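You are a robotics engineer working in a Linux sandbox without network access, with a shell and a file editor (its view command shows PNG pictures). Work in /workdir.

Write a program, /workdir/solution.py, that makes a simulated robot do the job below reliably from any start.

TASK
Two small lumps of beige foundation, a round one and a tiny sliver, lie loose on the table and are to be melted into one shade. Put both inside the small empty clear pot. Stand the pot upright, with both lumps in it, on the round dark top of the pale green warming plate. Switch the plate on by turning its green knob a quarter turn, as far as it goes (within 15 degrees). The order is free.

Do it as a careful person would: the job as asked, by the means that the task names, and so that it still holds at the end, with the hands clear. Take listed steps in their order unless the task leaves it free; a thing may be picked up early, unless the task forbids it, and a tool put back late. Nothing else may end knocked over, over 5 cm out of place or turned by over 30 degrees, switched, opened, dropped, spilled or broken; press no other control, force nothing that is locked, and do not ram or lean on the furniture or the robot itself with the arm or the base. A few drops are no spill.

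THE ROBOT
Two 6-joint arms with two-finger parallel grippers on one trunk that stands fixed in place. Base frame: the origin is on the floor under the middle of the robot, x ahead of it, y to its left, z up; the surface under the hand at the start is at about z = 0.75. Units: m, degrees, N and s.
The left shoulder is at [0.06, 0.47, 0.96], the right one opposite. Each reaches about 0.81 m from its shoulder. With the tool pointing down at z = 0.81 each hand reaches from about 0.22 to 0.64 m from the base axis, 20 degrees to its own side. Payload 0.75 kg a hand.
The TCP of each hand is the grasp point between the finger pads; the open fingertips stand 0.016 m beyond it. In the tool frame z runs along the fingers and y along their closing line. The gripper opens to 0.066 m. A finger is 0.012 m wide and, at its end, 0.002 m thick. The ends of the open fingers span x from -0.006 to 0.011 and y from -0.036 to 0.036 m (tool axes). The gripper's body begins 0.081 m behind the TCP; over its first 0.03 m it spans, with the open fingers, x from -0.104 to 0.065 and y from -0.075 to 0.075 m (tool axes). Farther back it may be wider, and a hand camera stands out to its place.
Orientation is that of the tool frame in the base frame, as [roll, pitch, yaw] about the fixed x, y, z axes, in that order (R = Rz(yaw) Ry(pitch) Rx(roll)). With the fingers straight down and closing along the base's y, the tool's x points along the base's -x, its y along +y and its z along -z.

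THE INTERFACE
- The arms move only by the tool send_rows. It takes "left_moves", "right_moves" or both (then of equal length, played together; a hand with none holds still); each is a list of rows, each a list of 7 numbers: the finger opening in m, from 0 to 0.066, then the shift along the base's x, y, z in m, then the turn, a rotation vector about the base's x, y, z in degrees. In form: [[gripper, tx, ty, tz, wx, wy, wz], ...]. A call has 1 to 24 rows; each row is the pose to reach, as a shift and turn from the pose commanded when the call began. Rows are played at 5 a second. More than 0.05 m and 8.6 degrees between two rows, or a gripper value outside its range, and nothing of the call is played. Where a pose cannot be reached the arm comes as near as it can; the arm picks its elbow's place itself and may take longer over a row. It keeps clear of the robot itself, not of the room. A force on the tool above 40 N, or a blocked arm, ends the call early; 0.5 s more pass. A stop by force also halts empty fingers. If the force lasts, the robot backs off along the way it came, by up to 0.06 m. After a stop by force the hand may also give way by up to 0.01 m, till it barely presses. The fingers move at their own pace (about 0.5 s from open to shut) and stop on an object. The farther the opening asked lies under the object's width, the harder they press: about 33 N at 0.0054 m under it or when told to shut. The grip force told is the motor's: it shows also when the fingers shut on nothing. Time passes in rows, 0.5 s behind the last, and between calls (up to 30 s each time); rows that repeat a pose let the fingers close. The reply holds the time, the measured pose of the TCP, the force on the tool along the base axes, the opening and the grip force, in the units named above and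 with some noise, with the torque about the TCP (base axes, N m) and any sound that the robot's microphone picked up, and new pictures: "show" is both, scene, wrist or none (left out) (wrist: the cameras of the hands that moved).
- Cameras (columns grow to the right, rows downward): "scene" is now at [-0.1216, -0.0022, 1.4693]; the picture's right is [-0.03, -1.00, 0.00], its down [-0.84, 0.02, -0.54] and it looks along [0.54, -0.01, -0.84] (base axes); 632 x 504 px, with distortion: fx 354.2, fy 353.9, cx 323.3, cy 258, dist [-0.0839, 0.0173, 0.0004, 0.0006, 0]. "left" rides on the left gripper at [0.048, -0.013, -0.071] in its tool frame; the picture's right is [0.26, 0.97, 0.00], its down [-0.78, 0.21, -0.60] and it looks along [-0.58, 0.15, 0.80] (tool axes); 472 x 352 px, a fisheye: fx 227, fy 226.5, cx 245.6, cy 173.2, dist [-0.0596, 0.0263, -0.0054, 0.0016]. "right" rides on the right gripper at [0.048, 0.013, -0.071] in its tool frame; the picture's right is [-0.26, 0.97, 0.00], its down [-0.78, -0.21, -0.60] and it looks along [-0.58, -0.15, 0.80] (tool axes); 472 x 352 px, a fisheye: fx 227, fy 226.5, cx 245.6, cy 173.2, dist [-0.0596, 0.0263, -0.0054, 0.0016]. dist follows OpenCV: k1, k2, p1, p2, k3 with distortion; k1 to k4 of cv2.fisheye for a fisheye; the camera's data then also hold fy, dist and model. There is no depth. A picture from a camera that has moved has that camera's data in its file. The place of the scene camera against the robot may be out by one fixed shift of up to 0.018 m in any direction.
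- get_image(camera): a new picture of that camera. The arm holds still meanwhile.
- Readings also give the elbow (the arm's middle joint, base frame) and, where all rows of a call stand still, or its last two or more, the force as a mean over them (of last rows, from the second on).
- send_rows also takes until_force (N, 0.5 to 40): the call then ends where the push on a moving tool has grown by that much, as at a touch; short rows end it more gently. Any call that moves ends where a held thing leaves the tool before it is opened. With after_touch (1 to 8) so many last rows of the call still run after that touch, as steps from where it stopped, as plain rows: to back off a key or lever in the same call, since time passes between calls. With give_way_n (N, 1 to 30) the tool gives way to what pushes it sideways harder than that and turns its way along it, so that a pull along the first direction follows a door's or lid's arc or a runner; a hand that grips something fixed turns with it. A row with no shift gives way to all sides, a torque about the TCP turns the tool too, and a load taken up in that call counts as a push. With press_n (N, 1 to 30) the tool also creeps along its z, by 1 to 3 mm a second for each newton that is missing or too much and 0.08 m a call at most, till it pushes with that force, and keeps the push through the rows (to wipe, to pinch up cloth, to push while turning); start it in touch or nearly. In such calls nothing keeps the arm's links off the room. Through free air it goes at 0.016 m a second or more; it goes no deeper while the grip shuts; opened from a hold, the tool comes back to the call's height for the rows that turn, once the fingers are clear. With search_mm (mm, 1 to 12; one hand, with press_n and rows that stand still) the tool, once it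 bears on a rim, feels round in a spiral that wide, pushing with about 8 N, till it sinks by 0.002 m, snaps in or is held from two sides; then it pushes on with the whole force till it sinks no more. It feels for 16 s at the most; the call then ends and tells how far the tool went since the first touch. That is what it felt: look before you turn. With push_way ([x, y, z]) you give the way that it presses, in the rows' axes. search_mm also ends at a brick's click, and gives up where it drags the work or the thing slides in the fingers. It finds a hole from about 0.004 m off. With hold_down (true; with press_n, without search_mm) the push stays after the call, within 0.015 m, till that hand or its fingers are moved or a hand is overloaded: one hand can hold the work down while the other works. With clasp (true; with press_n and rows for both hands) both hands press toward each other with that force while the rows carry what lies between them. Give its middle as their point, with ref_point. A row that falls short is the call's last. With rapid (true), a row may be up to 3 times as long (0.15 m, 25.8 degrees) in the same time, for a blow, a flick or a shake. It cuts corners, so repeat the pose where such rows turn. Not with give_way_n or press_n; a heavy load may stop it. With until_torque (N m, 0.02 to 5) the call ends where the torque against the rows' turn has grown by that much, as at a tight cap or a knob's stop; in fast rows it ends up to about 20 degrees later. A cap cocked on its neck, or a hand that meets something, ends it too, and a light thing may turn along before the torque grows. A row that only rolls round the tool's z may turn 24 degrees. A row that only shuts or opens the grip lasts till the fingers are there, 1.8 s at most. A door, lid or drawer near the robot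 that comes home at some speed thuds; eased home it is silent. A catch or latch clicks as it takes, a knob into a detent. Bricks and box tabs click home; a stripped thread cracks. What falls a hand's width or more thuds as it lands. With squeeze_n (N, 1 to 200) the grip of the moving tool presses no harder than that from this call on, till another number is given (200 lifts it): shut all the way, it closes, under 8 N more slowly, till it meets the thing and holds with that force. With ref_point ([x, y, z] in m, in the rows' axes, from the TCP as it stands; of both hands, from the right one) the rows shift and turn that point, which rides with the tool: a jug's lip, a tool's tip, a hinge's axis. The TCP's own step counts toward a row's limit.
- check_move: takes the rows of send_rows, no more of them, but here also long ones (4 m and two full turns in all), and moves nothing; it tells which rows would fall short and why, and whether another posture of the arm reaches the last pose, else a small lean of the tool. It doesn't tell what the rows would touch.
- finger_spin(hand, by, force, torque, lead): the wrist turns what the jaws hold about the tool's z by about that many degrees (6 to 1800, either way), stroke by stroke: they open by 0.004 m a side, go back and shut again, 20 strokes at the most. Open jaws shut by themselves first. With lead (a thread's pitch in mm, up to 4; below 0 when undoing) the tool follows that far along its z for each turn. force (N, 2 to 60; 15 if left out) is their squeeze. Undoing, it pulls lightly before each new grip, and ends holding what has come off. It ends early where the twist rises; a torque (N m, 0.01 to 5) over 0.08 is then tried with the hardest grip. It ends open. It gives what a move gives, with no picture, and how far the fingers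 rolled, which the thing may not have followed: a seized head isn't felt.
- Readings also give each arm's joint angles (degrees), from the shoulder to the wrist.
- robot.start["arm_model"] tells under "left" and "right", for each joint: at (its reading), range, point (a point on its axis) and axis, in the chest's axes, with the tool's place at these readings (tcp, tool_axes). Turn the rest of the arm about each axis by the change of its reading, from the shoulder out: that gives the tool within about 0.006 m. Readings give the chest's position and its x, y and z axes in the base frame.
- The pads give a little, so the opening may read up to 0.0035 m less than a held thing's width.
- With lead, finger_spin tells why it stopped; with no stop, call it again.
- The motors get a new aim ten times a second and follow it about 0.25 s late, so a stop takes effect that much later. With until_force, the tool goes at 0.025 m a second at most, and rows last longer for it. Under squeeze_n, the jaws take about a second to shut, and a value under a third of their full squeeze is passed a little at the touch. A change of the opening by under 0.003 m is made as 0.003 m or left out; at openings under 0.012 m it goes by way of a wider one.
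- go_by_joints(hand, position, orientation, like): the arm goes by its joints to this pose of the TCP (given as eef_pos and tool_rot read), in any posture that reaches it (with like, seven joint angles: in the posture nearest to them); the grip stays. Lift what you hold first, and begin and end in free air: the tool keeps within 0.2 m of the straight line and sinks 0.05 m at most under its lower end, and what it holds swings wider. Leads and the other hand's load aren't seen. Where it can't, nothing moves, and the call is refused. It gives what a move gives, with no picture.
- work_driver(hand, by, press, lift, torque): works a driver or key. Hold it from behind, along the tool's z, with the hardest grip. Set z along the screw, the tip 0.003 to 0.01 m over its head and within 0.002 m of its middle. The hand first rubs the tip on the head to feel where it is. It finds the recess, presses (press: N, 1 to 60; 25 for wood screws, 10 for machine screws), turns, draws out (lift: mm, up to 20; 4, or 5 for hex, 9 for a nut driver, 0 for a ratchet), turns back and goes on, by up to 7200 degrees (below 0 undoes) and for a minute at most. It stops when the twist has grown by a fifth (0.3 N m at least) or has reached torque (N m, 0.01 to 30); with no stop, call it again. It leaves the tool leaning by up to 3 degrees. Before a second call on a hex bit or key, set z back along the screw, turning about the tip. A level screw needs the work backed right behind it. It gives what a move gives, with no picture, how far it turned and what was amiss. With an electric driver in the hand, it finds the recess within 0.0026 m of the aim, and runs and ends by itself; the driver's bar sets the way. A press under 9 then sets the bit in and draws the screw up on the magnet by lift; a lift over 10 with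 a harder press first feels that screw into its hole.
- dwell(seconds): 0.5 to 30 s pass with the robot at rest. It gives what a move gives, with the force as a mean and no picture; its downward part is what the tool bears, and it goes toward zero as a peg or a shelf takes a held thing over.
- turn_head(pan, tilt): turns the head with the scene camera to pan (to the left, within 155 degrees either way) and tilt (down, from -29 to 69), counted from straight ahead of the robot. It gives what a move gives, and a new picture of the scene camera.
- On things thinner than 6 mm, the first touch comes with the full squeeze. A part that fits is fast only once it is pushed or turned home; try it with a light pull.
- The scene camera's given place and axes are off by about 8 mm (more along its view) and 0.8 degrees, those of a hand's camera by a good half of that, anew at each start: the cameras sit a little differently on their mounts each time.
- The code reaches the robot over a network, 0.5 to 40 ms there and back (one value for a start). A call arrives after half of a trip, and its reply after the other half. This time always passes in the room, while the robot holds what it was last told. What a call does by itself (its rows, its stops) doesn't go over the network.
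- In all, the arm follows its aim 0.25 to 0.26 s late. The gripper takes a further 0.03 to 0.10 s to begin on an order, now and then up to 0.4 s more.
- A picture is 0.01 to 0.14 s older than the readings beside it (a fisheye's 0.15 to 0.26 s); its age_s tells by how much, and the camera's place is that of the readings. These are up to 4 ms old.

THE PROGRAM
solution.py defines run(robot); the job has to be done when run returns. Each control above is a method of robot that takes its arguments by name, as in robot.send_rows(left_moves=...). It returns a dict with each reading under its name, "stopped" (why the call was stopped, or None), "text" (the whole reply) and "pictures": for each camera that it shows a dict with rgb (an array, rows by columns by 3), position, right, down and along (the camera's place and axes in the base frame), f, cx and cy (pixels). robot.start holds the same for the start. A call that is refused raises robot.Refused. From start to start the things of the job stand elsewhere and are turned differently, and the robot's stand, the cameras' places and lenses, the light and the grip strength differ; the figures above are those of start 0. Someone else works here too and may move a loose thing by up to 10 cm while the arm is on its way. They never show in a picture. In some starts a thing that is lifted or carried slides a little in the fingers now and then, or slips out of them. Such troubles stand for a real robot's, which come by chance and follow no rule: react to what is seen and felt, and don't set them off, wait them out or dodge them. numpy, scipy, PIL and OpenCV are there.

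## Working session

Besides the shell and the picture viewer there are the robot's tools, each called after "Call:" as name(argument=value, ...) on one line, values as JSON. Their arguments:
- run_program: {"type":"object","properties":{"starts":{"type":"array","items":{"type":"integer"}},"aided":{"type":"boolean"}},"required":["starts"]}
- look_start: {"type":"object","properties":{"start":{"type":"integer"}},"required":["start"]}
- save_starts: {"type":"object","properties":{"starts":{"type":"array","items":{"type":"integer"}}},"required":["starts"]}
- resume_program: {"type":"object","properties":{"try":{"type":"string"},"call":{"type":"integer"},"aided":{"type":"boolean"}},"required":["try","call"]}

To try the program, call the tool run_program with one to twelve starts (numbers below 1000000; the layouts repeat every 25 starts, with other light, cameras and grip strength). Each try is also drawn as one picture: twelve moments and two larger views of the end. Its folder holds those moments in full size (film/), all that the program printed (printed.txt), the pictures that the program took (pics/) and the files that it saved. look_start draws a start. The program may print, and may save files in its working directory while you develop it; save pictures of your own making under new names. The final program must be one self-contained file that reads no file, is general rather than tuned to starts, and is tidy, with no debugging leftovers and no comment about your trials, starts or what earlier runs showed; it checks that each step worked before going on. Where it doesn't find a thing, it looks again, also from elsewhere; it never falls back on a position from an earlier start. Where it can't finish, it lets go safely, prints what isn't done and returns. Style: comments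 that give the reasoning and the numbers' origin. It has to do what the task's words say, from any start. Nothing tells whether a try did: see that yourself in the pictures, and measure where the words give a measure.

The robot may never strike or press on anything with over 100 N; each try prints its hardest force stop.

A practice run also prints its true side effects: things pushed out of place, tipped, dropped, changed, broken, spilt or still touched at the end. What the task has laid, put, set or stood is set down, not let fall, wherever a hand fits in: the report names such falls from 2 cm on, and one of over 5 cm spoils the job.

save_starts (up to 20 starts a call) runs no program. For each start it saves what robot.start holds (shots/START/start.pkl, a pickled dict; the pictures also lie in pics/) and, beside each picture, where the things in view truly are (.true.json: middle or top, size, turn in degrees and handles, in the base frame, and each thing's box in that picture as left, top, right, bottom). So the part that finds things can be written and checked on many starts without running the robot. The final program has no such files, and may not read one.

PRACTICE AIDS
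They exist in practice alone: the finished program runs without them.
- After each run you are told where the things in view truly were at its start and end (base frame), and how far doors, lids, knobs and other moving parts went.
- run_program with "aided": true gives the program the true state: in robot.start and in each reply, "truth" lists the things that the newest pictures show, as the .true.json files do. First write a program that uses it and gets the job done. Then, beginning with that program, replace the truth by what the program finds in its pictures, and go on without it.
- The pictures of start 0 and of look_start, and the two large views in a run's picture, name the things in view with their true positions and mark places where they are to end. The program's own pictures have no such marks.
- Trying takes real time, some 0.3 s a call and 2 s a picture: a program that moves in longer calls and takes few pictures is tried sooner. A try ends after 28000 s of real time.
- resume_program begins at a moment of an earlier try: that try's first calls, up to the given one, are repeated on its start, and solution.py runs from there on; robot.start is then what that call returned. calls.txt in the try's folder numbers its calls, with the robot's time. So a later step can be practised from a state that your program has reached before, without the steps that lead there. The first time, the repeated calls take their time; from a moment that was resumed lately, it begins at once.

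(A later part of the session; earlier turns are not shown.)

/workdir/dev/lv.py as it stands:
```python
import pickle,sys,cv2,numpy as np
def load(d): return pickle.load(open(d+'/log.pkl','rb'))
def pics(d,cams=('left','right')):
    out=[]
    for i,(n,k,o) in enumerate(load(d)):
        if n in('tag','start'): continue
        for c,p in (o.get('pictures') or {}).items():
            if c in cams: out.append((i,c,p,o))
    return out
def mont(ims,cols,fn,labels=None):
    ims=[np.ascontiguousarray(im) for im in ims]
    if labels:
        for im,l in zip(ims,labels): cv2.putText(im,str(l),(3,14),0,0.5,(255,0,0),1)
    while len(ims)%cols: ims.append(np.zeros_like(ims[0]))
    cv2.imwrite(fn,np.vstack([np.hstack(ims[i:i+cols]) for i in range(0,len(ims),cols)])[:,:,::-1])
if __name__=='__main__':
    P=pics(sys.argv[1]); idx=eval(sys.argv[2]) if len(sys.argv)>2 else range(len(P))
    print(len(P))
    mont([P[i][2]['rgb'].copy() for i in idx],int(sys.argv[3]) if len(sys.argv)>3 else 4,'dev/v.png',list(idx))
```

```bash
cd /workdir && sed -n 1130,1500p solution.py
```

```text
        arm.grip(2 * RADIUS[name] + 0.018)
        arm.move(at_height(over(0), max(arm.aim[2], TRAVEL_Z)), turn, dip)
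        arm.move(over(0.035))
        place = self.last_look(name)
        arm.move(over(0.022), step=0.01, fine=True)
        arm.move(over(0.005), step=0.008)
        table = arm.touch_down() - over(0)[2]
        if table > 0.009:
            raise Setback(f"a finger came down on something while picking up: {name}")
        if dip > 70:  # the posture of the fine work at the pot, for which the height is kept
            arm.lift, arm.aim[2], table = arm.lift - table, arm.aim[2] - table, 0

        if name == "pot":
            gap, squeeze = 0, 12
        else:
            patch = beige_at(arm.look(), place, RADIUS[name] + 0.007)
            if area(patch) < 10:
                raise Setback(f"the {name} lump is not between the fingers")
            place, width = patch.mean(0), 4 * np.std(patch @ arm.pose()[1][:, 1])
            # The harder a lump is pinched, the flatter it gets and the more it clings. The sliver
            # yields even to the least squeeze, so it is held by a set bite of 3.5 mm.
            gap, squeeze = ((0.7 * width, 1.5) if name == "round"
                            else (np.clip(width - 0.0035, 0.003, 0.007), 200))
        arm.move(over(table + (0.0006 if name == "sliver" else 0.0012)), fine=True)
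        self.places[name], self.held = place, name
        self.handled.add(name)
        arm.grip(gap, squeeze)

        if name == "pot":
            arm.move(over(table + 0.03), step=0.01)
            came_up = arm.opening() > POT_R
        else:
            arm.rise(LOW_Z, step=0.01)
            view = arm.look()
            came_up = self.beige_on_fingers(view) > self.IN_FINGERS[name]
            if name == "sliver" and not came_up:  # a finger can hide it: has it left the table?
                came_up = (area(beige_at(view, place, 0.007)) < 10
                           and self.spot(view, name, place, 0.05) is None)
        if not came_up:
            self.held = None
            raise Setback(f"did not come up with the fingers: {name}")

    def last_look(self, name):
        """A thing's place as the hand sees it on its way down to pick it up."""
        place, dip = self.places[name], self.arm.aim[4]
        if name == "pot" and dip > 90:
            return place  # the camera is right over the pot, where its rim does not show
        view = self.arm.look()
        if name == "pot" and "round" in self.in_pot and dip < 70:
            # From low down, the rings of the filled pot are easily mixed up. So its place from
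            # above stands if at least half of the round lump shows there.
            if area(beige_at(view, place + POT_H / 2 * UP, 0.01)) < 90:
                place = None
        else:
            place = self.spot(view, name, place, 0.012)
        if place is None:
            raise Setback(f"no longer in its place: {name}")
        return place

    def beige_on_fingers(self, view, radius=0.007):
        """The beige area within radius of a fingertip, at the finger that has more of it."""
        tip, tool = self.arm.pose()
        inset = radius - 0.009  # the circles reach 9 mm up the fingers and 9 mm into the gap
        half = max(self.arm.opening() / 2 + inset, 0)
        patches = [beige_at(view, tip + tool @ [0, side * half, inset], radius) for side in (-1, 1)]
        if self.held == "sliver" and "round" in self.places and "round" not in self.in_pot:
            lump = self.places["round"]  # it may show on the table behind the fingers
            patches = [p[apart(view.to_level(p, lump[2]).T, lump) > 0.014] for p in patches]
        return max(map(area, patches))

    def carry(self, point):
        """Move a held thing, as low as what lies on the way allows."""
        arm = self.arm
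        if min(self.room[cell(p)] for p in np.linspace(arm.aim[:3], point, 30)) < 0.02:
            arm.rise(CARRY_Z, step=0.015)
            arm.move(at_height(point, CARRY_Z), step=0.02)
        arm.move(point, step=0.02)

    def check_pot_held(self):
        if self.arm.opening() < POT_R:  # the fingers squeeze, so without the pot they shut
            raise Setback("the pot has slipped out of the fingers")

    def set_pot_down(self, place):
        """Lower the pot until it is felt to stand, and only then let go."""
        arm = self.arm
        self.check_pot_held()
        arm.move(self.grasp_point(place + 0.012 * UP, *arm.aim[3:], 0.007), step=0.008)
        self.check_pot_held()
        arm.touch_down()
        self.check_pot_held()
        arm.grip(0.048)
        self.held, self.places["pot"] = None, place
        self.on_plate = apart(place, self.disc) < DISC_R
        arm.fold()
        arm.rise(place[2] + 0.07, step=0.015)

    def suits_pot(self, place, dip):
        """Whether the hand, in line with the arm and at this dip, can take the pot from there."""
        arm = self.arm
        low = 0.14 if dip < 55 else 0.05  # how far back the gripper is near the table
        behind = [place - d * along(arm.bearing(place)) for d in np.arange(0.04, low, 0.02)]
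        return (self.finger_room("pot", place, 0) > 0.008 and self.clearance(behind, "pot") > 0.015
                and arm.allows(np.r_[at_height(place, TABLE - 0.008), 0, dip]))

    def shift_pot(self):
        """Take the pot to the nearest roomy spot that both a steep and a flat hand reach well."""
        arm, flat = self.arm, self.plate_stance()[1]
        turn, dip = self.best_stance("pot")
        leaning = dip > 90
        farthest = 0.46 if leaning else 0.54  # where the elbow still has its usual bend
        spots = [p for p in self.free_spots(0.05) if self.clearance([p], "pot") > 0.05
                 and p[0] > 0.325 and 0.36 < apart(p, arm.shoulder) < farthest]
        spots.sort(key=lambda p: apart(p, self.places["pot"]))
        spot = next((p for p in spots[:60:3] if self.suits_pot(p, flat)), None)
        if spot is None:
            raise Setback("there is no room to move the pot to")
        self.pick("pot", turn, dip if leaning else min(dip, arm.steepest(spot + 0.03 * UP, turn)))
        self.carry(at_height(spot, arm.aim[2]))
        self.set_pot_down(spot)

    # The lumps into the pot.

    def reach_pot(self, z=TRAVEL_Z):
        """Stand over the pot; if the trunk is in the way of that, move the pot first."""
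        view = self.locate("pot", z)
        if self.places["pot"][0] >= NEAREST_X:
            return view
        if self.held:
            raise Setback("the pot stands too near the trunk to be filled")
        self.shift_pot()
        return self.locate("pot", z)

    def fill_pot(self):
        self.look_into_pot()
        for name in LUMPS:
            if name in self.in_pot:
                continue
            try:
                self.locate(name)
            except NotFound:
                if name == "round" or name not in self.handled:
                    raise
                # It can lie hidden under the round lump, so the rest of the job is still done.
                print("Not confirmed: the sliver has left the table but does not show in the pot.")
                self.in_pot.add(name)
                continue
            # An open finger ends 16 mm from a lump's middle and thickens toward the pot's height.
            if any(apart(self.places[lump], self.places["pot"]) < 0.048
                   for lump in {name, "round"} - self.in_pot):
                self.shift_pot()
                self.locate(name)
            self.pick(name, *self.best_stance(name))
            self.put_into_pot()
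            self.places[name] = self.places["pot"]
            expected = self.in_pot | {name}
            self.look_into_pot()
            self.settle_sliver()
            if self.in_pot != expected:
                raise Setback("a lump is not to be seen in the pot")

    def side_turn(self, place):
        """The widest turn at which the hand still points steeply down over a place."""
        point = at_height(place, LOW_Z)
        return next((turn for turn in (70, 55, 40) if self.arm.steepest(point, turn) > 65), 25)

    def look_into_pot(self):
        """Find the pot and see what is in it.

        One view cannot tell a lump inside the clear wall from one behind it. So lines of sight
        from three sides are crossed, each taken from the pot as that same picture shows it.
        """
        views = [self.reach_pot()]
        pot = self.places["pot"]
        if self.handled & set(LUMPS):
            for side in (-1, 1):
                self.go_above(pot, LOW_Z, side * self.side_turn(pot))
                views.append(self.arm.look())
            self.go_above(pot, TRAVEL_Z)
        lines, within, beside = [], 0, 0
        for view in views:
            foot = fit_pot(view, pot)
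            patch, wider = (beige_at(view, foot + POT_H / 2 * UP, r) for r in (0.017, 0.027))
            within, beside = max(within, area(patch)), max(beside, area(wider) - area(patch))
            if area(patch) > 3:  # the wall takes most of the colour of what is seen through it
                lines.append((view.place - foot, patch.mean(0) - foot))
        self.content = crossing(lines) if len(lines) > 1 else np.zeros(3)
        if len(lines) < 2 or np.hypot(*self.content[:2]) > POT_R:
            self.in_pot, self.content = set(), np.zeros(3)
        elif within > 150 and "round" in self.handled:
            # The round lump shows about 200 and the sliver 45. The one hides the other, which
            # has stayed in as long as nothing beige shows beside the pot.
            self.in_pot = {"round"} | (self.in_pot if beside < 6 else set())
        else:
            self.in_pot = {"sliver"}

    def mouth(self, depth):
        """Where the fingertips are this deep in the middle of the pot's mouth."""
        middle = self.places["pot"] + (POT_H - depth) * UP
        return self.grasp_point(middle, *self.arm.aim[3:], 0.004)

    def lower_to(self, point):
        """Line up 12 mm over the pot's rim, then go straight down."""
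        self.arm.move(at_height(point, TABLE + POT_H + 0.012), step=0.01, fine=True)
        self.arm.move(point, step=0.005, fine=True)

    def put_into_pot(self):
        # The fingers thicken upward. With the sliver they can open 3 mm deep in the empty pot;
        # with the round lump, or over it, only just above the rim.
        deep = self.held == "sliver" and not self.in_pot
        depth, dab = (0.003, 0.007) if deep else (-0.001, 0.001)
        for _ in range(3):
            view = self.reach_pot(LOW_Z)
            if self.held == "round" and self.beige_on_fingers(view) < self.IN_FINGERS["round"]:
                self.held = None
                raise Setback("the round lump has slipped out of the fingers")
            point = self.mouth(depth) - at_height(self.content, 0) / 4  # toward the free side
            self.lower_to(point)
            if self.spot(self.arm.look(), "pot", self.places["pot"], 0.006) is not None:
                break  # the pot is still there; if not, it is looked for again
        self.let_go(point, dab)

    def let_go(self, point, dab):
        """Open at a point. A lump that clings is pinched again and dabbed down until it stays."""
        arm = self.arm
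        pinch = 0.003 if self.held == "sliver" else arm.gap
        wide = max(arm.opening() + 0.0055, 0.0125)  # free of the lump, yet within the pot's mouth
        for tries in range(10):
            arm.grip(wide)
            if not self.clings(point):
                self.held = None
                return
            arm.grip(wide)
            self.lower_to(point)
            arm.grip(pinch - 0.0002 * tries)
            arm.move(point - dab * UP, step=0.004, free=False)
            arm.move(point, step=0.004, fine=True)
        raise Setback(f"the {self.held} lump clings to the fingers")

    def clings(self, point):
        """Lift the opened hand from a point and see whether the lump has come along."""
        arm, turn = self.arm, self.arm.aim[3]
        arm.rise(TABLE + POT_H + 0.012, step=0.01)
        self.go_above(point, LOW_Z, turn, beyond=0.008)
        if self.beige_on_fingers(arm.look()) > self.IN_FINGERS[self.held]:
            return True
        # Only wide open do both pads face the camera. Even a speck of beige counts then, if it
        # is still at the fingers when the hand has turned against the background.
        arm.grip(0.055)
        if self.beige_on_fingers(arm.look(), 0.011) < 2:
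            return False
        self.go_above(point, LOW_Z, turn - np.copysign(self.side_turn(point), turn), beyond=0.008)
        still_there = self.beige_on_fingers(arm.look(), 0.011) >= 2
        self.go_above(point, LOW_Z, turn)
        return still_there

    def settle_sliver(self):
        """Push down a sliver that hangs within 4 mm of the rim, where it could be knocked out."""
        arm = self.arm
        for _ in range(3):
            if self.in_pot != {"sliver"} or self.content[2] < POT_H - 0.004:
                return
            pot, side = self.places["pot"], heading(self.content)
            widest = self.side_turn(pot)
            # The shut fingers are a blade, which reaches the wall when it lies along the radius.
            self.go_above(pot, LOW_Z, np.clip(wrap(side - arm.bearing(pot), 180), -widest, widest))
            arm.grip(0.002)
            self.held = "sliver"
            self.lower_to(self.mouth(0.006) + 0.004 * along(side))
            self.lower_to(self.mouth(0.003))
            self.let_go(self.mouth(0.003), 0.007)
            self.look_into_pot()

    # The pot onto the plate.

    def plate_stance(self):
        """The point of the disc nearest its middle that the hand can serve, and the dip for it."""
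        arm = self.arm
        out = along(arm.bearing(self.disc))
        for short in np.arange(0, DISC_R - POT_R - 0.0025, 0.002):  # the pot stays wholly on it
            point = self.disc + (0.005 - short) * out
            dip = min(arm.steepest(point), arm.steepest(point + 0.045 * UP))
            if dip < 60:  # far out the arm stretches, with the same limits as at the knob
                dip = np.clip(arm.steepest(point, 0, 32), 38, 60)
            q = arm.joints(np.r_[point, 0, dip])
            if q[1] < 80.5 * DEG and q[2] > 30 * DEG:
                return self.disc - short * out, dip
        self.switched_on = False  # switch_on is what draws the plate nearer
        raise Setback("the warming plate is out of reach")

    def pot_dip(self):
        """The pot stays upright because the hand keeps this one dip from table to plate."""
        return min(self.plate_stance()[1], self.arm.steepest(self.places["pot"] + 0.06 * UP))

    def put_pot_on_plate(self):
        arm = self.arm
        if not self.suits_pot(self.places["pot"], self.pot_dip()):
            self.shift_pot()
            self.locate("pot")
        self.pick("pot", 0, self.pot_dip())
        place = self.plate_stance()[0]
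        arm.rise(CARRY_Z, step=0.015)
        arm.move(place + 0.045 * UP, step=0.015)
        if apart(self.fit_disc(arm.look(), self.disc, 0.012), self.disc) > 0.012:
            raise Setback("the warming plate has moved")
        self.set_pot_down(place)

    def check(self):
        """See that the filled pot stands on the disc and the knob is on, then clear the hand."""
        arm = self.arm
        arm.grip(0.048)
        turned = self.view_plate()
        patch = beige_at(arm.look(), at_height(self.places["pot"], self.disc[2] + POT_H / 2), 0.02)
        arm.fold()
        self.switched_on = turned > 80  # 75 is allowed, and the pointer is read to some 4 degrees
        self.on_plate = area(patch) > 60 and apart(patch.mean(0), self.disc) < DISC_R - POT_R
        if not self.on_plate:
            raise Setback("the filled pot is not to be seen on the plate")
        if not self.switched_on:
            raise Setback(f"the knob stands at {turned:.0f} degrees")
        arm.park()

    # After a setback.

    def withdraw(self):
        """Put down what is held, open the hand and take it up out of the way."""
        arm = self.arm
        if arm is None:
            return
        if self.held:
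            self.put_back()
        self.held = None
        arm.grip(max(arm.gap, 0.04))
        arm.fold()
        arm.rise(HIGH_Z)

    def put_back(self):
        """Set the held thing down where it was picked up."""
        arm, place = self.arm, at_height(self.places[self.held], TABLE)
        if self.held == "pot" and arm.opening() < POT_R:
            # It is lost: the search starts below the hand, and the sliver may have jumped out.
            self.places["pot"] = at_height(arm.tip(), TABLE)
            self.on_plate = apart(arm.tip(), self.disc) < DISC_R
            if self.on_plate:
                print("Not confirmed: that the sliver stayed in the pot as it fell on the plate.")
            else:
                self.in_pot.discard("sliver")
            return
        arm.fold()
        self.carry(place + 0.04 * UP)
        if self.held == "pot":
            self.set_pot_down(place)
        else:
            self.lower_to(place + 0.006 * UP)
            self.let_go(place + 0.006 * UP, 0.004)


def run(robot):
    job = Job(robot)
    # A ValueError comes from a fit that a picture has left with nothing to work on.
    mishaps = (Setback, robot.Refused, ValueError)
    for _ in range(12):
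        try:
            job.attempt()
            return
        except mishaps as mishap:
            print(f"Setback: {mishap}")
    with contextlib.suppress(*mishaps):
        job.withdraw()
    print("Not done:", "; ".join(job.undone()) or "the last check")
```

Call:
run_program(starts=[300,301,302,303,304,305,306,307,308,309,310,311])

```text
start 300: the program ran to its end; ended at 366 s after 239 calls; force stops 0; side effects: none; picture: runs/057_start300/film.png
truly, at the start (base frame, m): almond foundation piece middle [0.269, 0.1, 0.753]; sample pot middle [0.365, 0.198, 0.758], turned -40.0 degrees; sand foundation piece middle [0.289, 0.02, 0.756]; warming plate top [0.769, 0.229, 0.774], turned -108.0 degrees; warming plate knob middle [0.698, 0.218, 0.779], turned to 0.0 degrees (shut 0.0, open 90.0); green cosmetic spatula middle [0.489, -0.067, 0.756], turned 6.0 degrees; foundation brush middle [0.435, 0.203, 0.757], turned 88.0 degrees; metal tamper middle [0.525, 0.12, 0.775], turned -90.0 degrees; small lip brush middle [0.466, 0.19, 0.754], turned 93.0 degrees; palette lid middle [0.64, -0.1, 0.762], turned to -0.0 degrees (shut 0.0, open 175.0); black makeup palette middle [0.64, -0.1, 0.756], turned -89.0 degrees; brush cup middle [0.75, 0.38, 0.795], turned -90.0 degrees; white work board middle [0.57, -0.245, 0.751], turned -88.0 degrees
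truly, at the end (base frame, m): sample pot middle [0.762, 0.229, 0.783], turned -18.0 degrees; sand foundation piece middle [0.762, 0.227, 0.783]; warming plate top [0.77, 0.224, 0.774], turned -109.0 degrees; warming plate knob middle [0.699, 0.215, 0.779], turned to 90.0 degrees (shut 0.0, open 90.0); foundation brush middle [0.435, 0.203, 0.757], turned 88.0 degrees; cocoa foundation stick middle [0.63, -0.456, 0.784], turned 90.0 degrees; chestnut foundation stick middle [0.626, -0.415, 0.784], turned 90.0 degrees; small lip brush middle [0.466, 0.19, 0.754], turned 93.0 degrees; amber foundation stick middle [0.623, -0.379, 0.784], turned 90.0 degrees; toffee foundation stick middle [0.617, -0.344, 0.784], turned 90.0 degrees
truly, parts that move: warming plate knob turns from 0 (shut) to 90 (open) degrees: 0 at the start, 0 to 90 on the way, 90 at the end; palette lid turns from 0 (shut) to 175 (open) degrees: -0 at the start, -0 to -0 on the way, -0 at the end; sand foundation slides from 0 (shut) to 15 (open) mm: -0 at the start, -0 to -0 on the way, -0 at the end; top organiser drawer slides from 0 (shut) to 90 (open) mm: 0 at the start, 0 to 0 on the way, 0 at the end; middle organiser drawer slides from 0 (shut) to 90 (open) mm: 0 at the start, 0 to 0 on the way, 0 at the end; bottom organiser drawer slides from 0 (shut) to 90 (open) mm: 0 at the start, 0 to 0 on the way, 0 at the end

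start 301: the program ran to its end; ended at 345 s after 248 calls; force stops 0; side effects: none; picture: runs/057_start301/film.png
truly, at the start (base frame, m): almond foundation piece middle [0.269, 0.1, 0.753]; sample pot middle [0.255, 0.152, 0.758], turned -94.0 degrees; sand foundation piece middle [0.289, 0.02, 0.756]; warming plate top [0.657, 0.249, 0.774], turned -58.0 degrees; warming plate knob middle [0.619, 0.188, 0.779], turned to 0.0 degrees (shut 0.0, open 90.0); green cosmetic spatula middle [0.489, -0.067, 0.756], turned 6.0 degrees; metal tamper middle [0.525, 0.12, 0.775], turned -90.0 degrees; foundation brush middle [0.435, 0.203, 0.757], turned 88.0 degrees; small lip brush middle [0.466, 0.19, 0.754], turned 93.0 degrees; palette lid middle [0.64, -0.1, 0.762], turned to -0.0 degrees (shut 0.0, open 175.0); black makeup palette middle [0.64, -0.1, 0.756], turned -89.0 degrees; white work board middle [0.57, -0.245, 0.751], turned -88.0 degrees; sand cream pan middle [0.662, -0.073, 0.756], turned -90.0 degrees; sand foundation stick middle [0.613, -0.228, 0.784], turned 90.0 degrees
truly, at the end (base frame, m): almond foundation piece middle [0.657, 0.253, 0.785]; sample pot middle [0.657, 0.244, 0.783], turned -58.0 degrees; sand foundation piece middle [0.654, 0.24, 0.783]; warming plate top [0.657, 0.244, 0.774], turned -60.0 degrees; warming plate knob middle [0.618, 0.185, 0.779], turned to 90.0 degrees (shut 0.0, open 90.0); foundation brush middle [0.435, 0.203, 0.757], turned 88.0 degrees; small lip brush middle [0.466, 0.19, 0.754], turned 93.0 degrees; cocoa foundation stick middle [0.63, -0.456, 0.784], turned 90.0 degrees; chestnut foundation stick middle [0.626, -0.415, 0.784], turned 90.0 degrees; amber foundation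 stick middle [0.623, -0.379, 0.784], turned 90.0 degrees
truly, parts that move: warming plate knob turns from 0 (shut) to 90 (open) degrees: 0 at the start, 0 to 90 on the way, 90 at the end; palette lid turns from 0 (shut) to 175 (open) degrees: -0 at the start, -0 to -0 on the way, -0 at the end; sand foundation slides from 0 (shut) to 15 (open) mm: -0 at the start, -0 to -0 on the way, -0 at the end; top organiser drawer slides from 0 (shut) to 90 (open) mm: 0 at the start, 0 to 0 on the way, 0 at the end; middle organiser drawer slides from 0 (shut) to 90 (open) mm: 0 at the start, 0 to 0 on the way, 0 at the end; bottom organiser drawer slides from 0 (shut) to 90 (open) mm: 0 at the start, 0 to 0 on the way, 0 at the end

start 302: the program ran to its end; ended at 389 s after 262 calls; force stops 0; side effects: none; picture: runs/057_start302/film.png
truly, at the start (base frame, m): sample pot middle [0.318, 0.127, 0.758], turned 134.0 degrees; sand foundation piece middle [0.289, -0.03, 0.756]; warming plate top [0.769, 0.179, 0.774], turned -170.0 degrees; warming plate knob middle [0.726, 0.236, 0.779], turned to 0.0 degrees (shut 0.0, open 90.0); foundation brush middle [0.435, 0.153, 0.757], turned 88.0 degrees; small lip brush middle [0.465, 0.141, 0.754], turned 93.0 degrees; green cosmetic spatula middle [0.489, -0.117, 0.756], turned 6.0 degrees; metal tamper middle [0.525, 0.07, 0.775], turned -90.0 degrees; brush cup middle [0.75, 0.33, 0.795], turned -90.0 degrees; warming plate middle [0.766, 0.192, 0.762], turned -170.0 degrees
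truly, at the end (base frame, m): sample pot middle [0.747, 0.191, 0.783], turned 172.0 degrees; sand foundation piece middle [0.743, 0.191, 0.784]; warming plate top [0.757, 0.186, 0.774], turned -177.0 degrees; warming plate knob middle [0.722, 0.248, 0.779], turned to 90.0 degrees (shut 0.0, open 90.0); amber foundation stick middle [0.623, -0.429, 0.784], turned 90.0 degrees; chestnut foundation stick middle [0.627, -0.465, 0.784], turned 90.0 degrees; toffee foundation stick middle [0.617, -0.394, 0.784], turned 90.0 degrees; cocoa foundation stick middle [0.63, -0.506, 0.784], turned 90.0 degrees; honey foundation stick middle [0.62, -0.359, 0.784], turned 90.0 degrees
truly, parts that move: warming plate knob turns from 0 (shut) to 90 (open) degrees: 0 at the start, 0 to 90 on the way, 90 at the end; palette lid turns from 0 (shut) to 175 (open) degrees: -0 at the start, -0 to -0 on the way, -0 at the end; sand foundation slides from 0 (shut) to 15 (open) mm: -0 at the start, -0 to -0 on the way, -0 at the end; top organiser drawer slides from 0 (shut) to 90 (open) mm: 0 at the start, 0 to 0 on the way, 0 at the end; middle organiser drawer slides from 0 (shut) to 90 (open) mm: 0 at the start, 0 to 0 on the way, 0 at the end; bottom organiser drawer slides from 0 (shut) to 90 (open) mm: 0 at the start, 0 to 0 on the way, 0 at the end

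start 303: the program ran to its end; ended at 447 s after 304 calls; force stops 0; side effects: none; picture: runs/057_start303/film.png
truly, at the start (base frame, m): almond foundation piece middle [0.319, 0.1, 0.753]; sample pot middle [0.263, 0.076, 0.758], turned -145.0 degrees; sand foundation piece middle [0.339, 0.02, 0.756]; warming plate top [0.819, 0.229, 0.774], turned -179.0 degrees; warming plate knob middle [0.785, 0.292, 0.779], turned to 0.0 degrees (shut 0.0, open 90.0); foundation brush middle [0.485, 0.203, 0.757], turned 88.0 degrees; small lip brush middle [0.515, 0.191, 0.754], turned 93.0 degrees; metal tamper middle [0.575, 0.12, 0.775], turned -90.0 degrees; green cosmetic spatula middle [0.539, -0.067, 0.756], turned 6.0 degrees
truly, at the end (base frame, m): sample pot middle [0.771, 0.255, 0.783], turned -100.0 degrees; sand foundation piece middle [0.773, 0.259, 0.783]; warming plate top [0.787, 0.248, 0.774], turned -177.0 degrees; warming plate knob middle [0.753, 0.311, 0.779], turned to 90.0 degrees (shut 0.0, open 90.0); foundation brush middle [0.485, 0.203, 0.757], turned 88.0 degrees
truly, parts that move: warming plate knob turns from 0 (shut) to 90 (open) degrees: 0 at the start, 0 to 90 on the way, 90 at the end; palette lid turns from 0 (shut) to 175 (open) degrees: -0 at the start, -0 to -0 on the way, -0 at the end; sand foundation slides from 0 (shut) to 15 (open) mm: -0 at the start, -0 to -0 on the way, -0 at the end; sand stick twist base turns from 0 (shut) to 900 (open) degrees: -0 at the start, -0 to -0 on the way, -0 at the end; top organiser drawer slides from 0 (shut) to 90 (open) mm: 0 at the start, 0 to 0 on the way, 0 at the end; middle organiser drawer slides from 0 (shut) to 90 (open) mm: 0 at the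 start, 0 to 0 on the way, 0 at the end; bottom organiser drawer slides from 0 (shut) to 90 (open) mm: 0 at the start, 0 to 0 on the way, 0 at the end

start 304: the program ran to its end; ended at 326 s after 230 calls; force stops 0; side effects: none; picture: runs/057_start304/film.png
truly, at the start (base frame, m): almond foundation piece middle [0.297, -0.084, 0.753]; sample pot middle [0.432, -0.062, 0.758], turned 28.0 degrees; sand foundation piece middle [0.254, -0.154, 0.756]; warming plate top [0.662, -0.199, 0.774], turned -108.0 degrees; warming plate knob middle [0.591, -0.21, 0.779], turned to 0.0 degrees (shut 0.0, open 90.0); green cosmetic spatula middle [0.334, -0.358, 0.756], turned -39.0 degrees; metal tamper middle [0.491, -0.251, 0.775], turned -135.0 degrees; foundation brush middle [0.486, -0.129, 0.757], turned 43.0 degrees; palette lid middle [0.417, -0.488, 0.762], turned to -0.0 degrees (shut 0.0, open 175.0); black makeup palette middle [0.417, -0.488, 0.756], turned -134.0 degrees; sand cream pan middle [0.452, -0.484, 0.756], turned -135.0 degrees; sand foundation middle [0.308, -0.559, 0.797], slid to -0.0 (shut 0.0, open 0.015); cocoa cream pan middle [0.473, -0.503, 0.756], turned -135.0 degrees; small lip brush middle [0.499, -0.159, 0.754], turned 48.0 degrees; amber cream pan middle [0.454, -0.525, 0.756], turned -135.0 degrees; sand foundation stick middle [0.308, -0.559, 0.784], turned 45.0 degrees
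truly, at the end (base frame, m): sample pot middle [0.659, -0.202, 0.783], turned 0.0 degrees; sand foundation piece middle [0.66, -0.196, 0.785]; warming plate top [0.662, -0.199, 0.774], turned -109.0 degrees; warming plate knob middle [0.592, -0.208, 0.779], turned to 90.0 degrees (shut 0.0, open 90.0); sand foundation middle [0.308, -0.559, 0.797], slid to -0.0 (shut 0.0, open 0.015); almond foundation middle [0.28, -0.591, 0.797], slid to -0.0 (shut 0.0, open 0.015); sand foundation stick middle [0.308, -0.559, 0.784], turned 45.0 degrees; honey foundation middle [0.255, -0.622, 0.797], slid to -0.0 (shut 0.0, open 0.015); almond foundation stick middle [0.28, -0.591, 0.784], turned 45.0 degrees; sand stick cap middle [0.35, -0.6, 0.781], turned 45.0 degrees; white work board middle [0.265, -0.541, 0.751], turned -133.0 degrees; honey foundation stick middle [0.255, -0.622, 0.784], turned 45.0 degrees; toffee foundation middle [0.229, -0.644, 0.797], slid to -0.0 (shut 0.0, open 0.015); almond stick cap middle [0.321, -0.632, 0.781], turned 45.0 degrees; palette lid middle [0.417, -0.488, 0.762], turned to -0.0 degrees (shut 0.0, open 175.0); green cosmetic spatula middle [0.334, -0.358, 0.756], turned -39.0 degrees
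truly, parts that move: warming plate knob turns from 0 (shut) to 90 (open) degrees: 0 at the start, 0 to 90 on the way, 90 at the end; palette lid turns from 0 (shut) to 175 (open) degrees: -0 at the start, -0 to -0 on the way, -0 at the end; sand foundation slides from 0 (shut) to 15 (open) mm: -0 at the start, -0 to -0 on the way, -0 at the end; almond foundation slides from 0 (shut) to 15 (open) mm: -0 at the start, -0 to -0 on the way, -0 at the end; honey foundation slides from 0 (shut) to 15 (open) mm: -0 at the start, -0 to -0 on the way, -0 at the end; toffee foundation slides from 0 (shut) to 15 (open) mm: -0 at the start, -0 to -0 on the way, -0 at the end; sand stick twist base turns from 0 (shut) to 900 (open) degrees: -0 at the start, -0 to -0 on the way, -0 at the end; top organiser drawer slides from 0 (shut) to 90 (open) mm: 0 at the start, 0 to 0 on the way, 0 at the end

start 305: the program ran to its end; ended at 469 s after 326 calls; force stops 0; side effects: none; picture: runs/057_start305/film.png
truly, at the start (base frame, m): almond foundation piece middle [0.269, 0.1, 0.753]; sample pot middle [0.286, -0.013, 0.758], turned -78.0 degrees; sand foundation piece middle [0.289, 0.02, 0.756]; warming plate top [0.768, 0.229, 0.774], turned -87.0 degrees; warming plate knob middle [0.706, 0.194, 0.779], turned to 0.0 degrees (shut 0.0, open 90.0); foundation brush middle [0.435, 0.203, 0.757], turned 88.0 degrees; small lip brush middle [0.466, 0.19, 0.754], turned 93.0 degrees; metal tamper middle [0.525, 0.12, 0.775], turned -90.0 degrees; green cosmetic spatula middle [0.489, -0.067, 0.756], turned 6.0 degrees; white work board middle [0.57, -0.245, 0.751], turned -88.0 degrees; sand foundation stick middle [0.613, -0.228, 0.784], turned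 90.0 degrees; palette lid middle [0.64, -0.1, 0.762], turned to -0.0 degrees (shut 0.0, open 175.0); almond foundation stick middle [0.616, -0.27, 0.784], turned 90.0 degrees; black makeup palette middle [0.64, -0.1, 0.756], turned -89.0 degrees; honey foundation stick middle [0.62, -0.31, 0.784], turned 90.0 degrees; sand cream pan middle [0.662, -0.073, 0.756], turned -90.0 degrees
truly, at the end (base frame, m): sample pot middle [0.752, 0.225, 0.783], turned -35.0 degrees; sand foundation piece middle [0.747, 0.225, 0.783]; warming plate top [0.758, 0.223, 0.774], turned -91.0 degrees; warming plate knob middle [0.693, 0.192, 0.779], turned to 89.7 degrees (shut 0.0, open 90.0); foundation brush middle [0.435, 0.203, 0.757], turned 88.0 degrees; cocoa foundation stick middle [0.63, -0.456, 0.784], turned 90.0 degrees; chestnut foundation stick middle [0.626, -0.415, 0.784], turned 90.0 degrees; amber foundation stick middle [0.623, -0.379, 0.784], turned 90.0 degrees; small lip brush middle [0.466, 0.19, 0.754], turned 93.0 degrees
truly, parts that move: warming plate knob turns from 0 (shut) to 90 (open) degrees: 0 at the start, 0 to 89.9 on the way, 89.7 at the end; palette lid turns from 0 (shut) to 175 (open) degrees: -0 at the start, -0 to -0 on the way, -0 at the end; sand stick twist base turns from 0 (shut) to 900 (open) degrees: -0 at the start, -0 to -0 on the way, -0 at the end; top organiser drawer slides from 0 (shut) to 90 (open) mm: 0 at the start, 0 to 0 on the way, 0 at the end; middle organiser drawer slides from 0 (shut) to 90 (open) mm: 0 at the start, 0 to 0 on the way, 0 at the end; bottom organiser drawer slides from 0 (shut) to 90 (open) mm: 0 at the start, 0 to 0 on the way, 0 at the end
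Setback: did not come up with the fingers: sliver

start 306: the program ran to its end; ended at 366 s after 248 calls; force stops 0; side effects: none; picture: runs/057_start306/film.png
truly, at the start (base frame, m): almond foundation piece middle [0.269, 0.1, 0.753]; sample pot middle [0.362, -0.021, 0.758], turned 158.0 degrees; sand foundation piece middle [0.289, 0.02, 0.756]; warming plate top [0.67, 0.16, 0.774], turned -58.0 degrees; warming plate knob middle [0.633, 0.099, 0.779], turned to 0.0 degrees (shut 0.0, open 90.0); foundation brush middle [0.435, 0.203, 0.757], turned 88.0 degrees; small lip brush middle [0.465, 0.191, 0.754], turned 93.0 degrees; metal tamper middle [0.525, 0.12, 0.775], turned -90.0 degrees; green cosmetic spatula middle [0.489, -0.067, 0.756], turned 6.0 degrees; warming plate middle [0.659, 0.153, 0.762], turned -58.0 degrees
truly, at the end (base frame, m): sample pot middle [0.672, 0.156, 0.783], turned -167.0 degrees; sand foundation piece middle [0.668, 0.154, 0.784]; warming plate top [0.675, 0.154, 0.774], turned -66.0 degrees; warming plate knob middle [0.63, 0.099, 0.779], turned to 90.0 degrees (shut 0.0, open 90.0); foundation brush middle [0.435, 0.203, 0.757], turned 88.0 degrees; small lip brush middle [0.465, 0.191, 0.754], turned 93.0 degrees; cocoa foundation stick middle [0.63, -0.456, 0.784], turned 90.0 degrees; chestnut foundation stick middle [0.627, -0.415, 0.784], turned 90.0 degrees; amber foundation stick middle [0.623, -0.379, 0.784], turned 90.0 degrees; toffee foundation stick middle [0.617, -0.344, 0.784], turned 90.0 degrees
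truly, parts that move: warming plate knob turns from 0 (shut) to 90 (open) degrees: 0 at the start, 0 to 90 on the way, 90 at the end; cocoa foundation slides from 0 (shut) to 15 (open) mm: -0 at the start, -0 to -0 on the way, -0 at the end; chestnut foundation slides from 0 (shut) to 15 (open) mm: -0 at the start, -0 to -0 on the way, -0 at the end; palette lid turns from 0 (shut) to 175 (open) degrees: -0 at the start, -0 to -0 on the way, -0 at the end; sand foundation slides from 0 (shut) to 15 (open) mm: -0 at the start, -0 to -0 on the way, -0 at the end; top organiser drawer slides from 0 (shut) to 90 (open) mm: 0 at the start, 0 to 0 on the way, 0 at the end; middle organiser drawer slides from 0 (shut) to 90 (open) mm: 0 at the start, 0 to 0 on the way, 0 at the end; bottom organiser drawer slides from 0 (shut) to 90 (open) mm: 0 at the start, 0 to 0 on the way, 0 at the end

start 307: the program ran to its end; ended at 373 s after 249 calls; force stops 1, the hardest at 40 N; side effects: none; picture: runs/057_start307/film.png
truly, at the start (base frame, m): almond foundation piece middle [0.319, 0.1, 0.753]; sample pot middle [0.417, 0.127, 0.758], turned -101.0 degrees; sand foundation piece middle [0.339, 0.02, 0.756]; warming plate top [0.819, 0.229, 0.774], turned -170.0 degrees; warming plate knob middle [0.776, 0.286, 0.779], turned to 0.0 degrees (shut 0.0, open 90.0); green cosmetic spatula middle [0.539, -0.067, 0.756], turned 6.0 degrees; metal tamper middle [0.575, 0.12, 0.775], turned -90.0 degrees; foundation brush middle [0.485, 0.203, 0.757], turned 88.0 degrees; small lip brush middle [0.515, 0.191, 0.754], turned 93.0 degrees; palette lid middle [0.69, -0.1, 0.762], turned to -0.0 degrees (shut 0.0, open 175.0); black makeup palette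 middle [0.69, -0.1, 0.756], turned -89.0 degrees; white work board middle [0.62, -0.245, 0.751], turned -88.0 degrees; sand foundation stick middle [0.663, -0.227, 0.784], turned 90.0 degrees; sand cream pan middle [0.712, -0.073, 0.756], turned -90.0 degrees; almond foundation stick middle [0.666, -0.27, 0.784], turned 90.0 degrees
truly, at the end (base frame, m): sample pot middle [0.767, 0.243, 0.783], turned -79.0 degrees; sand foundation piece middle [0.765, 0.24, 0.784]; warming plate top [0.781, 0.238, 0.774], turned -162.0 degrees; warming plate knob middle [0.731, 0.29, 0.779], turned to 90.0 degrees (shut 0.0, open 90.0); foundation brush middle [0.485, 0.203, 0.757], turned 88.0 degrees
truly, parts that move: warming plate knob turns from 0 (shut) to 90 (open) degrees: 0 at the start, 0 to 90 on the way, 90 at the end; palette lid turns from 0 (shut) to 175 (open) degrees: -0 at the start, -0 to -0 on the way, -0 at the end; sand foundation slides from 0 (shut) to 15 (open) mm: -0 at the start, -0 to -0 on the way, -0 at the end; sand stick twist base turns from 0 (shut) to 900 (open) degrees: -0 at the start, -0 to -0 on the way, -0 at the end; top organiser drawer slides from 0 (shut) to 90 (open) mm: 0 at the start, 0 to 0 on the way, 0 at the end; middle organiser drawer slides from 0 (shut) to 90 (open) mm: 0 at the start, 0 to 0 on the way, 0 at the end; bottom organiser drawer slides from 0 (shut) to 90 (open) mm: 0 at the start, 0 to 0 on the way, 0 at the end

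start 308: the program ran to its end; ended at 420 s after 293 calls; force stops 0; side effects: none; picture: runs/057_start308/film.png
truly, at the start (base frame, m): almond foundation piece middle [0.319, 0.05, 0.753]; sample pot middle [0.277, -0.033, 0.758], turned 175.0 degrees; sand foundation piece middle [0.339, -0.03, 0.756]; warming plate top [0.659, 0.196, 0.774], turned -61.0 degrees; warming plate knob middle [0.618, 0.137, 0.779], turned to 0.0 degrees (shut 0.0, open 90.0); green cosmetic spatula middle [0.539, -0.117, 0.756], turned 6.0 degrees; foundation brush middle [0.485, 0.153, 0.757], turned 88.0 degrees; small lip brush middle [0.515, 0.141, 0.754], turned 93.0 degrees; metal tamper middle [0.575, 0.07, 0.775], turned -90.0 degrees; white work board middle [0.62, -0.295, 0.751], turned -88.0 degrees; warming plate middle [0.647, 0.189, 0.762], turned -61.0 degrees; sand foundation stick middle [0.663, -0.277, 0.784], turned 90.0 degrees; palette lid middle [0.69, -0.15, 0.762], turned to -0.0 degrees (shut 0.0, open 175.0); black makeup palette middle [0.69, -0.15, 0.756], turned -89.0 degrees; almond foundation stick middle [0.666, -0.32, 0.784], turned 90.0 degrees; sand cream pan middle [0.712, -0.123, 0.756], turned -90.0 degrees
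truly, at the end (base frame, m): sample pot middle [0.656, 0.193, 0.783], turned -144.0 degrees; sand foundation piece middle [0.658, 0.19, 0.786]; warming plate top [0.66, 0.188, 0.774], turned -64.0 degrees; warming plate knob middle [0.616, 0.132, 0.779], turned to 90.0 degrees (shut 0.0, open 90.0)
truly, parts that move: warming plate knob turns from 0 (shut) to 90 (open) degrees: 0 at the start, 0 to 90 on the way, 90 at the end; palette lid turns from 0 (shut) to 175 (open) degrees: -0 at the start, -0 to -0 on the way, -0 at the end; sand foundation slides from 0 (shut) to 15 (open) mm: -0 at the start, -0 to -0 on the way, -0 at the end; top organiser drawer slides from 0 (shut) to 90 (open) mm: 0 at the start, 0 to 0 on the way, 0 at the end; middle organiser drawer slides from 0 (shut) to 90 (open) mm: 0 at the start, 0 to 0 on the way, 0 at the end; bottom organiser drawer slides from 0 (shut) to 90 (open) mm: 0 at the start, 0 to 0 on the way, 0 at the end

start 309: the program ran to its end; ended at 420 s after 278 calls; force stops 0; side effects: none; picture: runs/057_start309/film.png
truly, at the start (base frame, m): almond foundation piece middle [0.269, 0.1, 0.753]; sample pot middle [0.431, 0.026, 0.758], turned 107.0 degrees; sand foundation piece middle [0.289, 0.02, 0.756]; warming plate top [0.769, 0.229, 0.774], turned -173.0 degrees; warming plate knob middle [0.729, 0.288, 0.779], turned to 0.0 degrees (shut 0.0, open 90.0); green cosmetic spatula middle [0.489, -0.067, 0.756], turned 6.0 degrees; foundation brush middle [0.435, 0.203, 0.757], turned 88.0 degrees; small lip brush middle [0.466, 0.19, 0.754], turned 93.0 degrees; metal tamper middle [0.525, 0.12, 0.775], turned -90.0 degrees; white work board middle [0.57, -0.245,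 0.751], turned -88.0 degrees; sand foundation stick middle [0.613, -0.228, 0.784], turned 90.0 degrees; almond foundation stick middle [0.616, -0.27, 0.784], turned 90.0 degrees; palette lid middle [0.64, -0.1, 0.762], turned to -0.0 degrees (shut 0.0, open 175.0); black makeup palette middle [0.64, -0.1, 0.756], turned -89.0 degrees; honey foundation stick middle [0.62, -0.31, 0.784], turned 90.0 degrees; sand cream pan middle [0.662, -0.073, 0.756], turned -90.0 degrees
truly, at the end (base frame, m): sample pot middle [0.765, 0.231, 0.783], turned 135.0 degrees; sand foundation piece middle [0.765, 0.232, 0.783]; warming plate top [0.767, 0.231, 0.774], turned -176.0 degrees; warming plate knob middle [0.73, 0.292, 0.779], turned to 90.0 degrees (shut 0.0, open 90.0); foundation brush middle [0.435, 0.203, 0.757], turned 88.0 degrees; small lip brush middle [0.466, 0.19, 0.754], turned 93.0 degrees; cocoa foundation stick middle [0.63, -0.456, 0.784], turned 90.0 degrees; chestnut foundation stick middle [0.626, -0.415, 0.784], turned 90.0 degrees; amber foundation stick middle [0.623, -0.379, 0.784], turned 90.0 degrees
truly, parts that move: warming plate knob turns from 0 (shut) to 90 (open) degrees: 0 at the start, 0 to 90 on the way, 90 at the end; palette lid turns from 0 (shut) to 175 (open) degrees: -0 at the start, -0 to -0 on the way, -0 at the end; cocoa foundation slides from 0 (shut) to 15 (open) mm: -0 at the start, -0 to -0 on the way, -0 at the end; chestnut foundation slides from 0 (shut) to 15 (open) mm: -0 at the start, -0 to -0 on the way, -0 at the end; amber foundation slides from 0 (shut) to 15 (open) mm: -0 at the start, -0 to -0 on the way, -0 at the end; sand stick twist base turns from 0 (shut) to 900 (open) degrees: -0 at the start, -0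 to -0 on the way, -0 at the end; top organiser drawer slides from 0 (shut) to 90 (open) mm: 0 at the start, 0 to 0 on the way, 0 at the end; middle organiser drawer slides from 0 (shut) to 90 (open) mm: 0 at the start, 0 to 0 on the way, 0 at the end

start 310: the program ran to its end; ended at 388 s after 270 calls; force stops 0; side effects: none; picture: runs/057_start310/film.png
truly, at the start (base frame, m): almond foundation piece middle [0.269, 0.05, 0.753]; sample pot middle [0.451, -0.031, 0.758], turned 126.0 degrees; sand foundation piece middle [0.289, -0.03, 0.756]; warming plate top [0.769, 0.179, 0.774], turned -160.0 degrees; warming plate knob middle [0.717, 0.228, 0.779], turned to 0.0 degrees (shut 0.0, open 90.0); green cosmetic spatula middle [0.489, -0.117, 0.756], turned 6.0 degrees; foundation brush middle [0.435, 0.153, 0.757], turned 88.0 degrees; small lip brush middle [0.465, 0.141, 0.754], turned 93.0 degrees; metal tamper middle [0.525, 0.07, 0.775], turned -90.0 degrees; white work board middle [0.57, -0.295, 0.751], turned -88.0 degrees; sand foundation stick middle [0.613, -0.277, 0.784], turned 90.0 degrees; palette lid middle [0.64, -0.15, 0.762], turned to -0.0 degrees (shut 0.0, open 175.0); black makeup palette middle [0.64, -0.15, 0.756], turned -89.0 degrees; sand cream pan middle [0.662, -0.123, 0.756], turned -90.0 degrees; almond foundation stick middle [0.616, -0.32, 0.784], turned 90.0 degrees
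truly, at the end (base frame, m): sample pot middle [0.744, 0.182, 0.783], turned 154.0 degrees; sand foundation piece middle [0.746, 0.179, 0.784]; warming plate top [0.746, 0.184, 0.774], turned -157.0 degrees; warming plate knob middle [0.691, 0.23, 0.779], turned to 89.7 degrees (shut 0.0, open 90.0); amber foundation stick middle [0.623, -0.429, 0.784], turned 90.0 degrees; toffee foundation stick middle [0.617, -0.394, 0.784], turned 90.0 degrees; chestnut foundation stick middle [0.627, -0.465, 0.784], turned 90.0 degrees; cocoa foundation stick middle [0.63, -0.506, 0.784], turned 90.0 degrees; honey foundation stick middle [0.62, -0.359, 0.784], turned 90.0 degrees
truly, parts that move: warming plate knob turns from 0 (shut) to 90 (open) degrees: 0 at the start, 0 to 90 on the way, 89.7 at the end; palette lid turns from 0 (shut) to 175 (open) degrees: -0 at the start, -0 to -0 on the way, -0 at the end; sand foundation slides from 0 (shut) to 15 (open) mm: -0 at the start, -0 to -0 on the way, -0 at the end; top organiser drawer slides from 0 (shut) to 90 (open) mm: 0 at the start, 0 to 0 on the way, 0 at the end; middle organiser drawer slides from 0 (shut) to 90 (open) mm: 0 at the start, 0 to 0 on the way, 0 at the end; bottom organiser drawer slides from 0 (shut) to 90 (open) mm: 0 at the start, 0 to 0 on the way, 0 at the end

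start 311: the program ran to its end; ended at 352 s after 246 calls; force stops 0; side effects: none; picture: runs/057_start311/film.png
truly, at the start (base frame, m): almond foundation piece middle [0.269, 0.1, 0.753]; sample pot middle [0.305, 0.172, 0.758], turned -100.0 degrees; sand foundation piece middle [0.289, 0.02, 0.756]; warming plate top [0.681, 0.209, 0.774], turned -123.0 degrees; warming plate knob middle [0.61, 0.216, 0.779], turned to 0.0 degrees (shut 0.0, open 90.0); green cosmetic spatula middle [0.489, -0.067, 0.756], turned 6.0 degrees; foundation brush middle [0.435, 0.203, 0.757], turned 88.0 degrees; small lip brush middle [0.466, 0.19, 0.754], turned 93.0 degrees; metal tamper middle [0.525, 0.12, 0.775], turned -90.0 degrees; palette lid middle [0.64, -0.1, 0.762], turned to -0.0 degrees (shut 0.0, open 175.0); black makeup palette middle [0.64, -0.1, 0.756], turned -89.0 degrees; sand cream pan middle [0.662, -0.073, 0.756], turned -90.0 degrees; sand foundation stick middle [0.613, -0.228, 0.784], turned 90.0 degrees; white work board middle [0.57, -0.245, 0.751], turned -88.0 degrees; warming plate middle [0.67, 0.216, 0.762], turned -123.0 degrees; cocoa cream pan middle [0.691, -0.071, 0.756], turned -90.0 degrees
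truly, at the end (base frame, m): sample pot middle [0.68, 0.2, 0.783], turned -73.0 degrees; sand foundation piece middle [0.677, 0.203, 0.783]; warming plate top [0.683, 0.203, 0.774], turned -122.0 degrees; warming plate knob middle [0.612, 0.209, 0.779], turned to 90.0 degrees (shut 0.0, open 90.0); foundation brush middle [0.435, 0.203, 0.757], turned 88.0 degrees; small lip brush middle [0.466, 0.19, 0.754], turned 93.0 degrees; chestnut foundation stick middle [0.626, -0.415, 0.784], turned 90.0 degrees; cocoa foundation stick middle [0.63, -0.456, 0.784], turned 90.0 degrees; amber foundation stick middle [0.623, -0.379, 0.784], turned 90.0 degrees; toffee foundation stick middle [0.617, -0.344, 0.784], turned 90.0 degrees
truly, parts that move: warming plate knob turns from 0 (shut) to 90 (open) degrees: 0 at the start, 0 to 90 on the way, 90 at the end; palette lid turns from 0 (shut) to 175 (open) degrees: -0 at the start, -0 to -0 on the way, -0 at the end; sand foundation slides from 0 (shut) to 15 (open) mm: -0 at the start, -0 to -0 on the way, -0 at the end; sand stick twist base turns from 0 (shut) to 900 (open) degrees: -0 at the start, -0 to -0 on the way, -0 at the end; top organiser drawer slides from 0 (shut) to 90 (open) mm: 0 at the start, 0 to 0 on the way, 0 at the end; middle organiser drawer slides from 0 (shut) to 90 (open) mm: 0 at the start, 0 to 0 on the way, 0 at the end; bottom organiser drawer slides from 0 (shut) to 90 (open) mm: 0 at the start, 0 to 0 on the way, 0 at the end
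```

```bash
cd /workdir && cat dev/pv.py && ls runs/057_start300 && ls runs/057_start300/pics | head -100 && head -30 runs/057_start300/calls.txt && cat runs/057_start300/pics/$(ls runs/057_start300/pics | grep json | tail -1)
```

```text
"""pv.py RUN lo hi cols [crop]: saved pictures by number range"""
import sys,glob,cv2,os,numpy as np
sys.path.insert(0,'/workdir/dev')
from lv import mont
ims=[];lab=[]
for f in sorted(glob.glob(sys.argv[1]+'/pics/*.png')):
    n=int(os.path.basename(f)[:3])
    if not int(sys.argv[2])<=n<=int(sys.argv[3]) or 'scene' in f: continue
    im=cv2.imread(f)[:,:,::-1]
    if len(sys.argv)>5: im=cv2.resize(im[50:200,170:330],None,fx=1.3,fy=1.3,interpolation=cv2.INTER_CUBIC)
    ims.append(im.copy()); lab.append(n)
mont(ims,int(sys.argv[4]),'dev/v.png',lab)
calls.txt
film
film.png
pics
printed.txt
solution.py
000_left.json
000_left.png
000_right.json
000_right.png
000_scene.json
000_scene.png
003_scene.json
003_scene.png
006_left.json
006_left.png
008_left.json
008_left.png
012_left.json
012_left.png
015_left.json
015_left.png
018_left.json
018_left.png
020_left.json
020_left.png
023_left.json
023_left.png
025_left.json
025_left.png
028_left.json
028_left.png
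030_left.json
030_left.png
032_scene.json
032_scene.png
036_left.json
036_left.png
038_left.json
038_left.png
047_left.json
047_left.png
050_left.json
050_left.png
060_left.json
060_left.png
063_left.json
063_left.png
077_left.json
077_left.png
079_left.json
079_left.png
089_left.json
089_left.png
095_left.json
095_left.png
097_left.json
097_left.png
105_left.json
105_left.png
118_left.json
118_left.png
125_left.json
125_left.png
127_left.json
127_left.png
133_left.json
133_left.png
138_left.json
138_left.png
154_left.json
154_left.png
166_left.json
166_left.png
168_left.json
168_left.png
171_left.json
171_left.png
174_left.json
174_left.png
177_left.json
177_left.png
182_left.json
182_left.png
189_left.json
189_left.png
201_left.json
201_left.png
205_left.json
205_left.png
208_left.json
208_left.png
212_left.json
212_left.png
216_left.json
216_left.png
218_left.json
218_left.png
222_left.json
222_left.png
224_left.json
224_left.png
227_left.json
227_left.png
235_left.json
235_left.png
1 1.1 s go_by_joints
2 3.2 s go_by_joints
3 4.2 s turn_head
4 9.9 s send_rows
5 9.9 s get_image
6 11.7 s send_rows
7 11.7 s get_image
8 12.9 s send_rows
9 16.0 s send_rows
10 16.0 s get_image
11 17.4 s send_rows
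12 20.1 s send_rows
13 20.1 s get_image
14 22.7 s send_rows
15 22.7 s get_image
16 26.5 s send_rows
17 26.5 s get_image
18 30.3 s send_rows
19 30.3 s get_image
20 32.9 s send_rows
21 32.9 s get_image
22 36.8 s send_rows
23 36.8 s get_image
24 39.0 s send_rows
25 39.0 s get_image
26 41.1 s go_by_joints
27 42.1 s turn_head
28 44.1 s send_rows
29 48.9 s send_rows
30 48.9 s get_image
{"position": [0.5951, 0.2432, 0.9346], "right": [0.1481, 0.9862, -0.0742], "down": [0.4984, -0.0095, 0.8669], "along": [0.8541, -0.1654, -0.493], "f": 227.0, "cx": 245.6, "cy": 173.2, "fy": 226.5, "dist": [-0.0596, 0.0263, -0.0054, 0.0016], "model": "fisheye", "age_s": 0.161}
```

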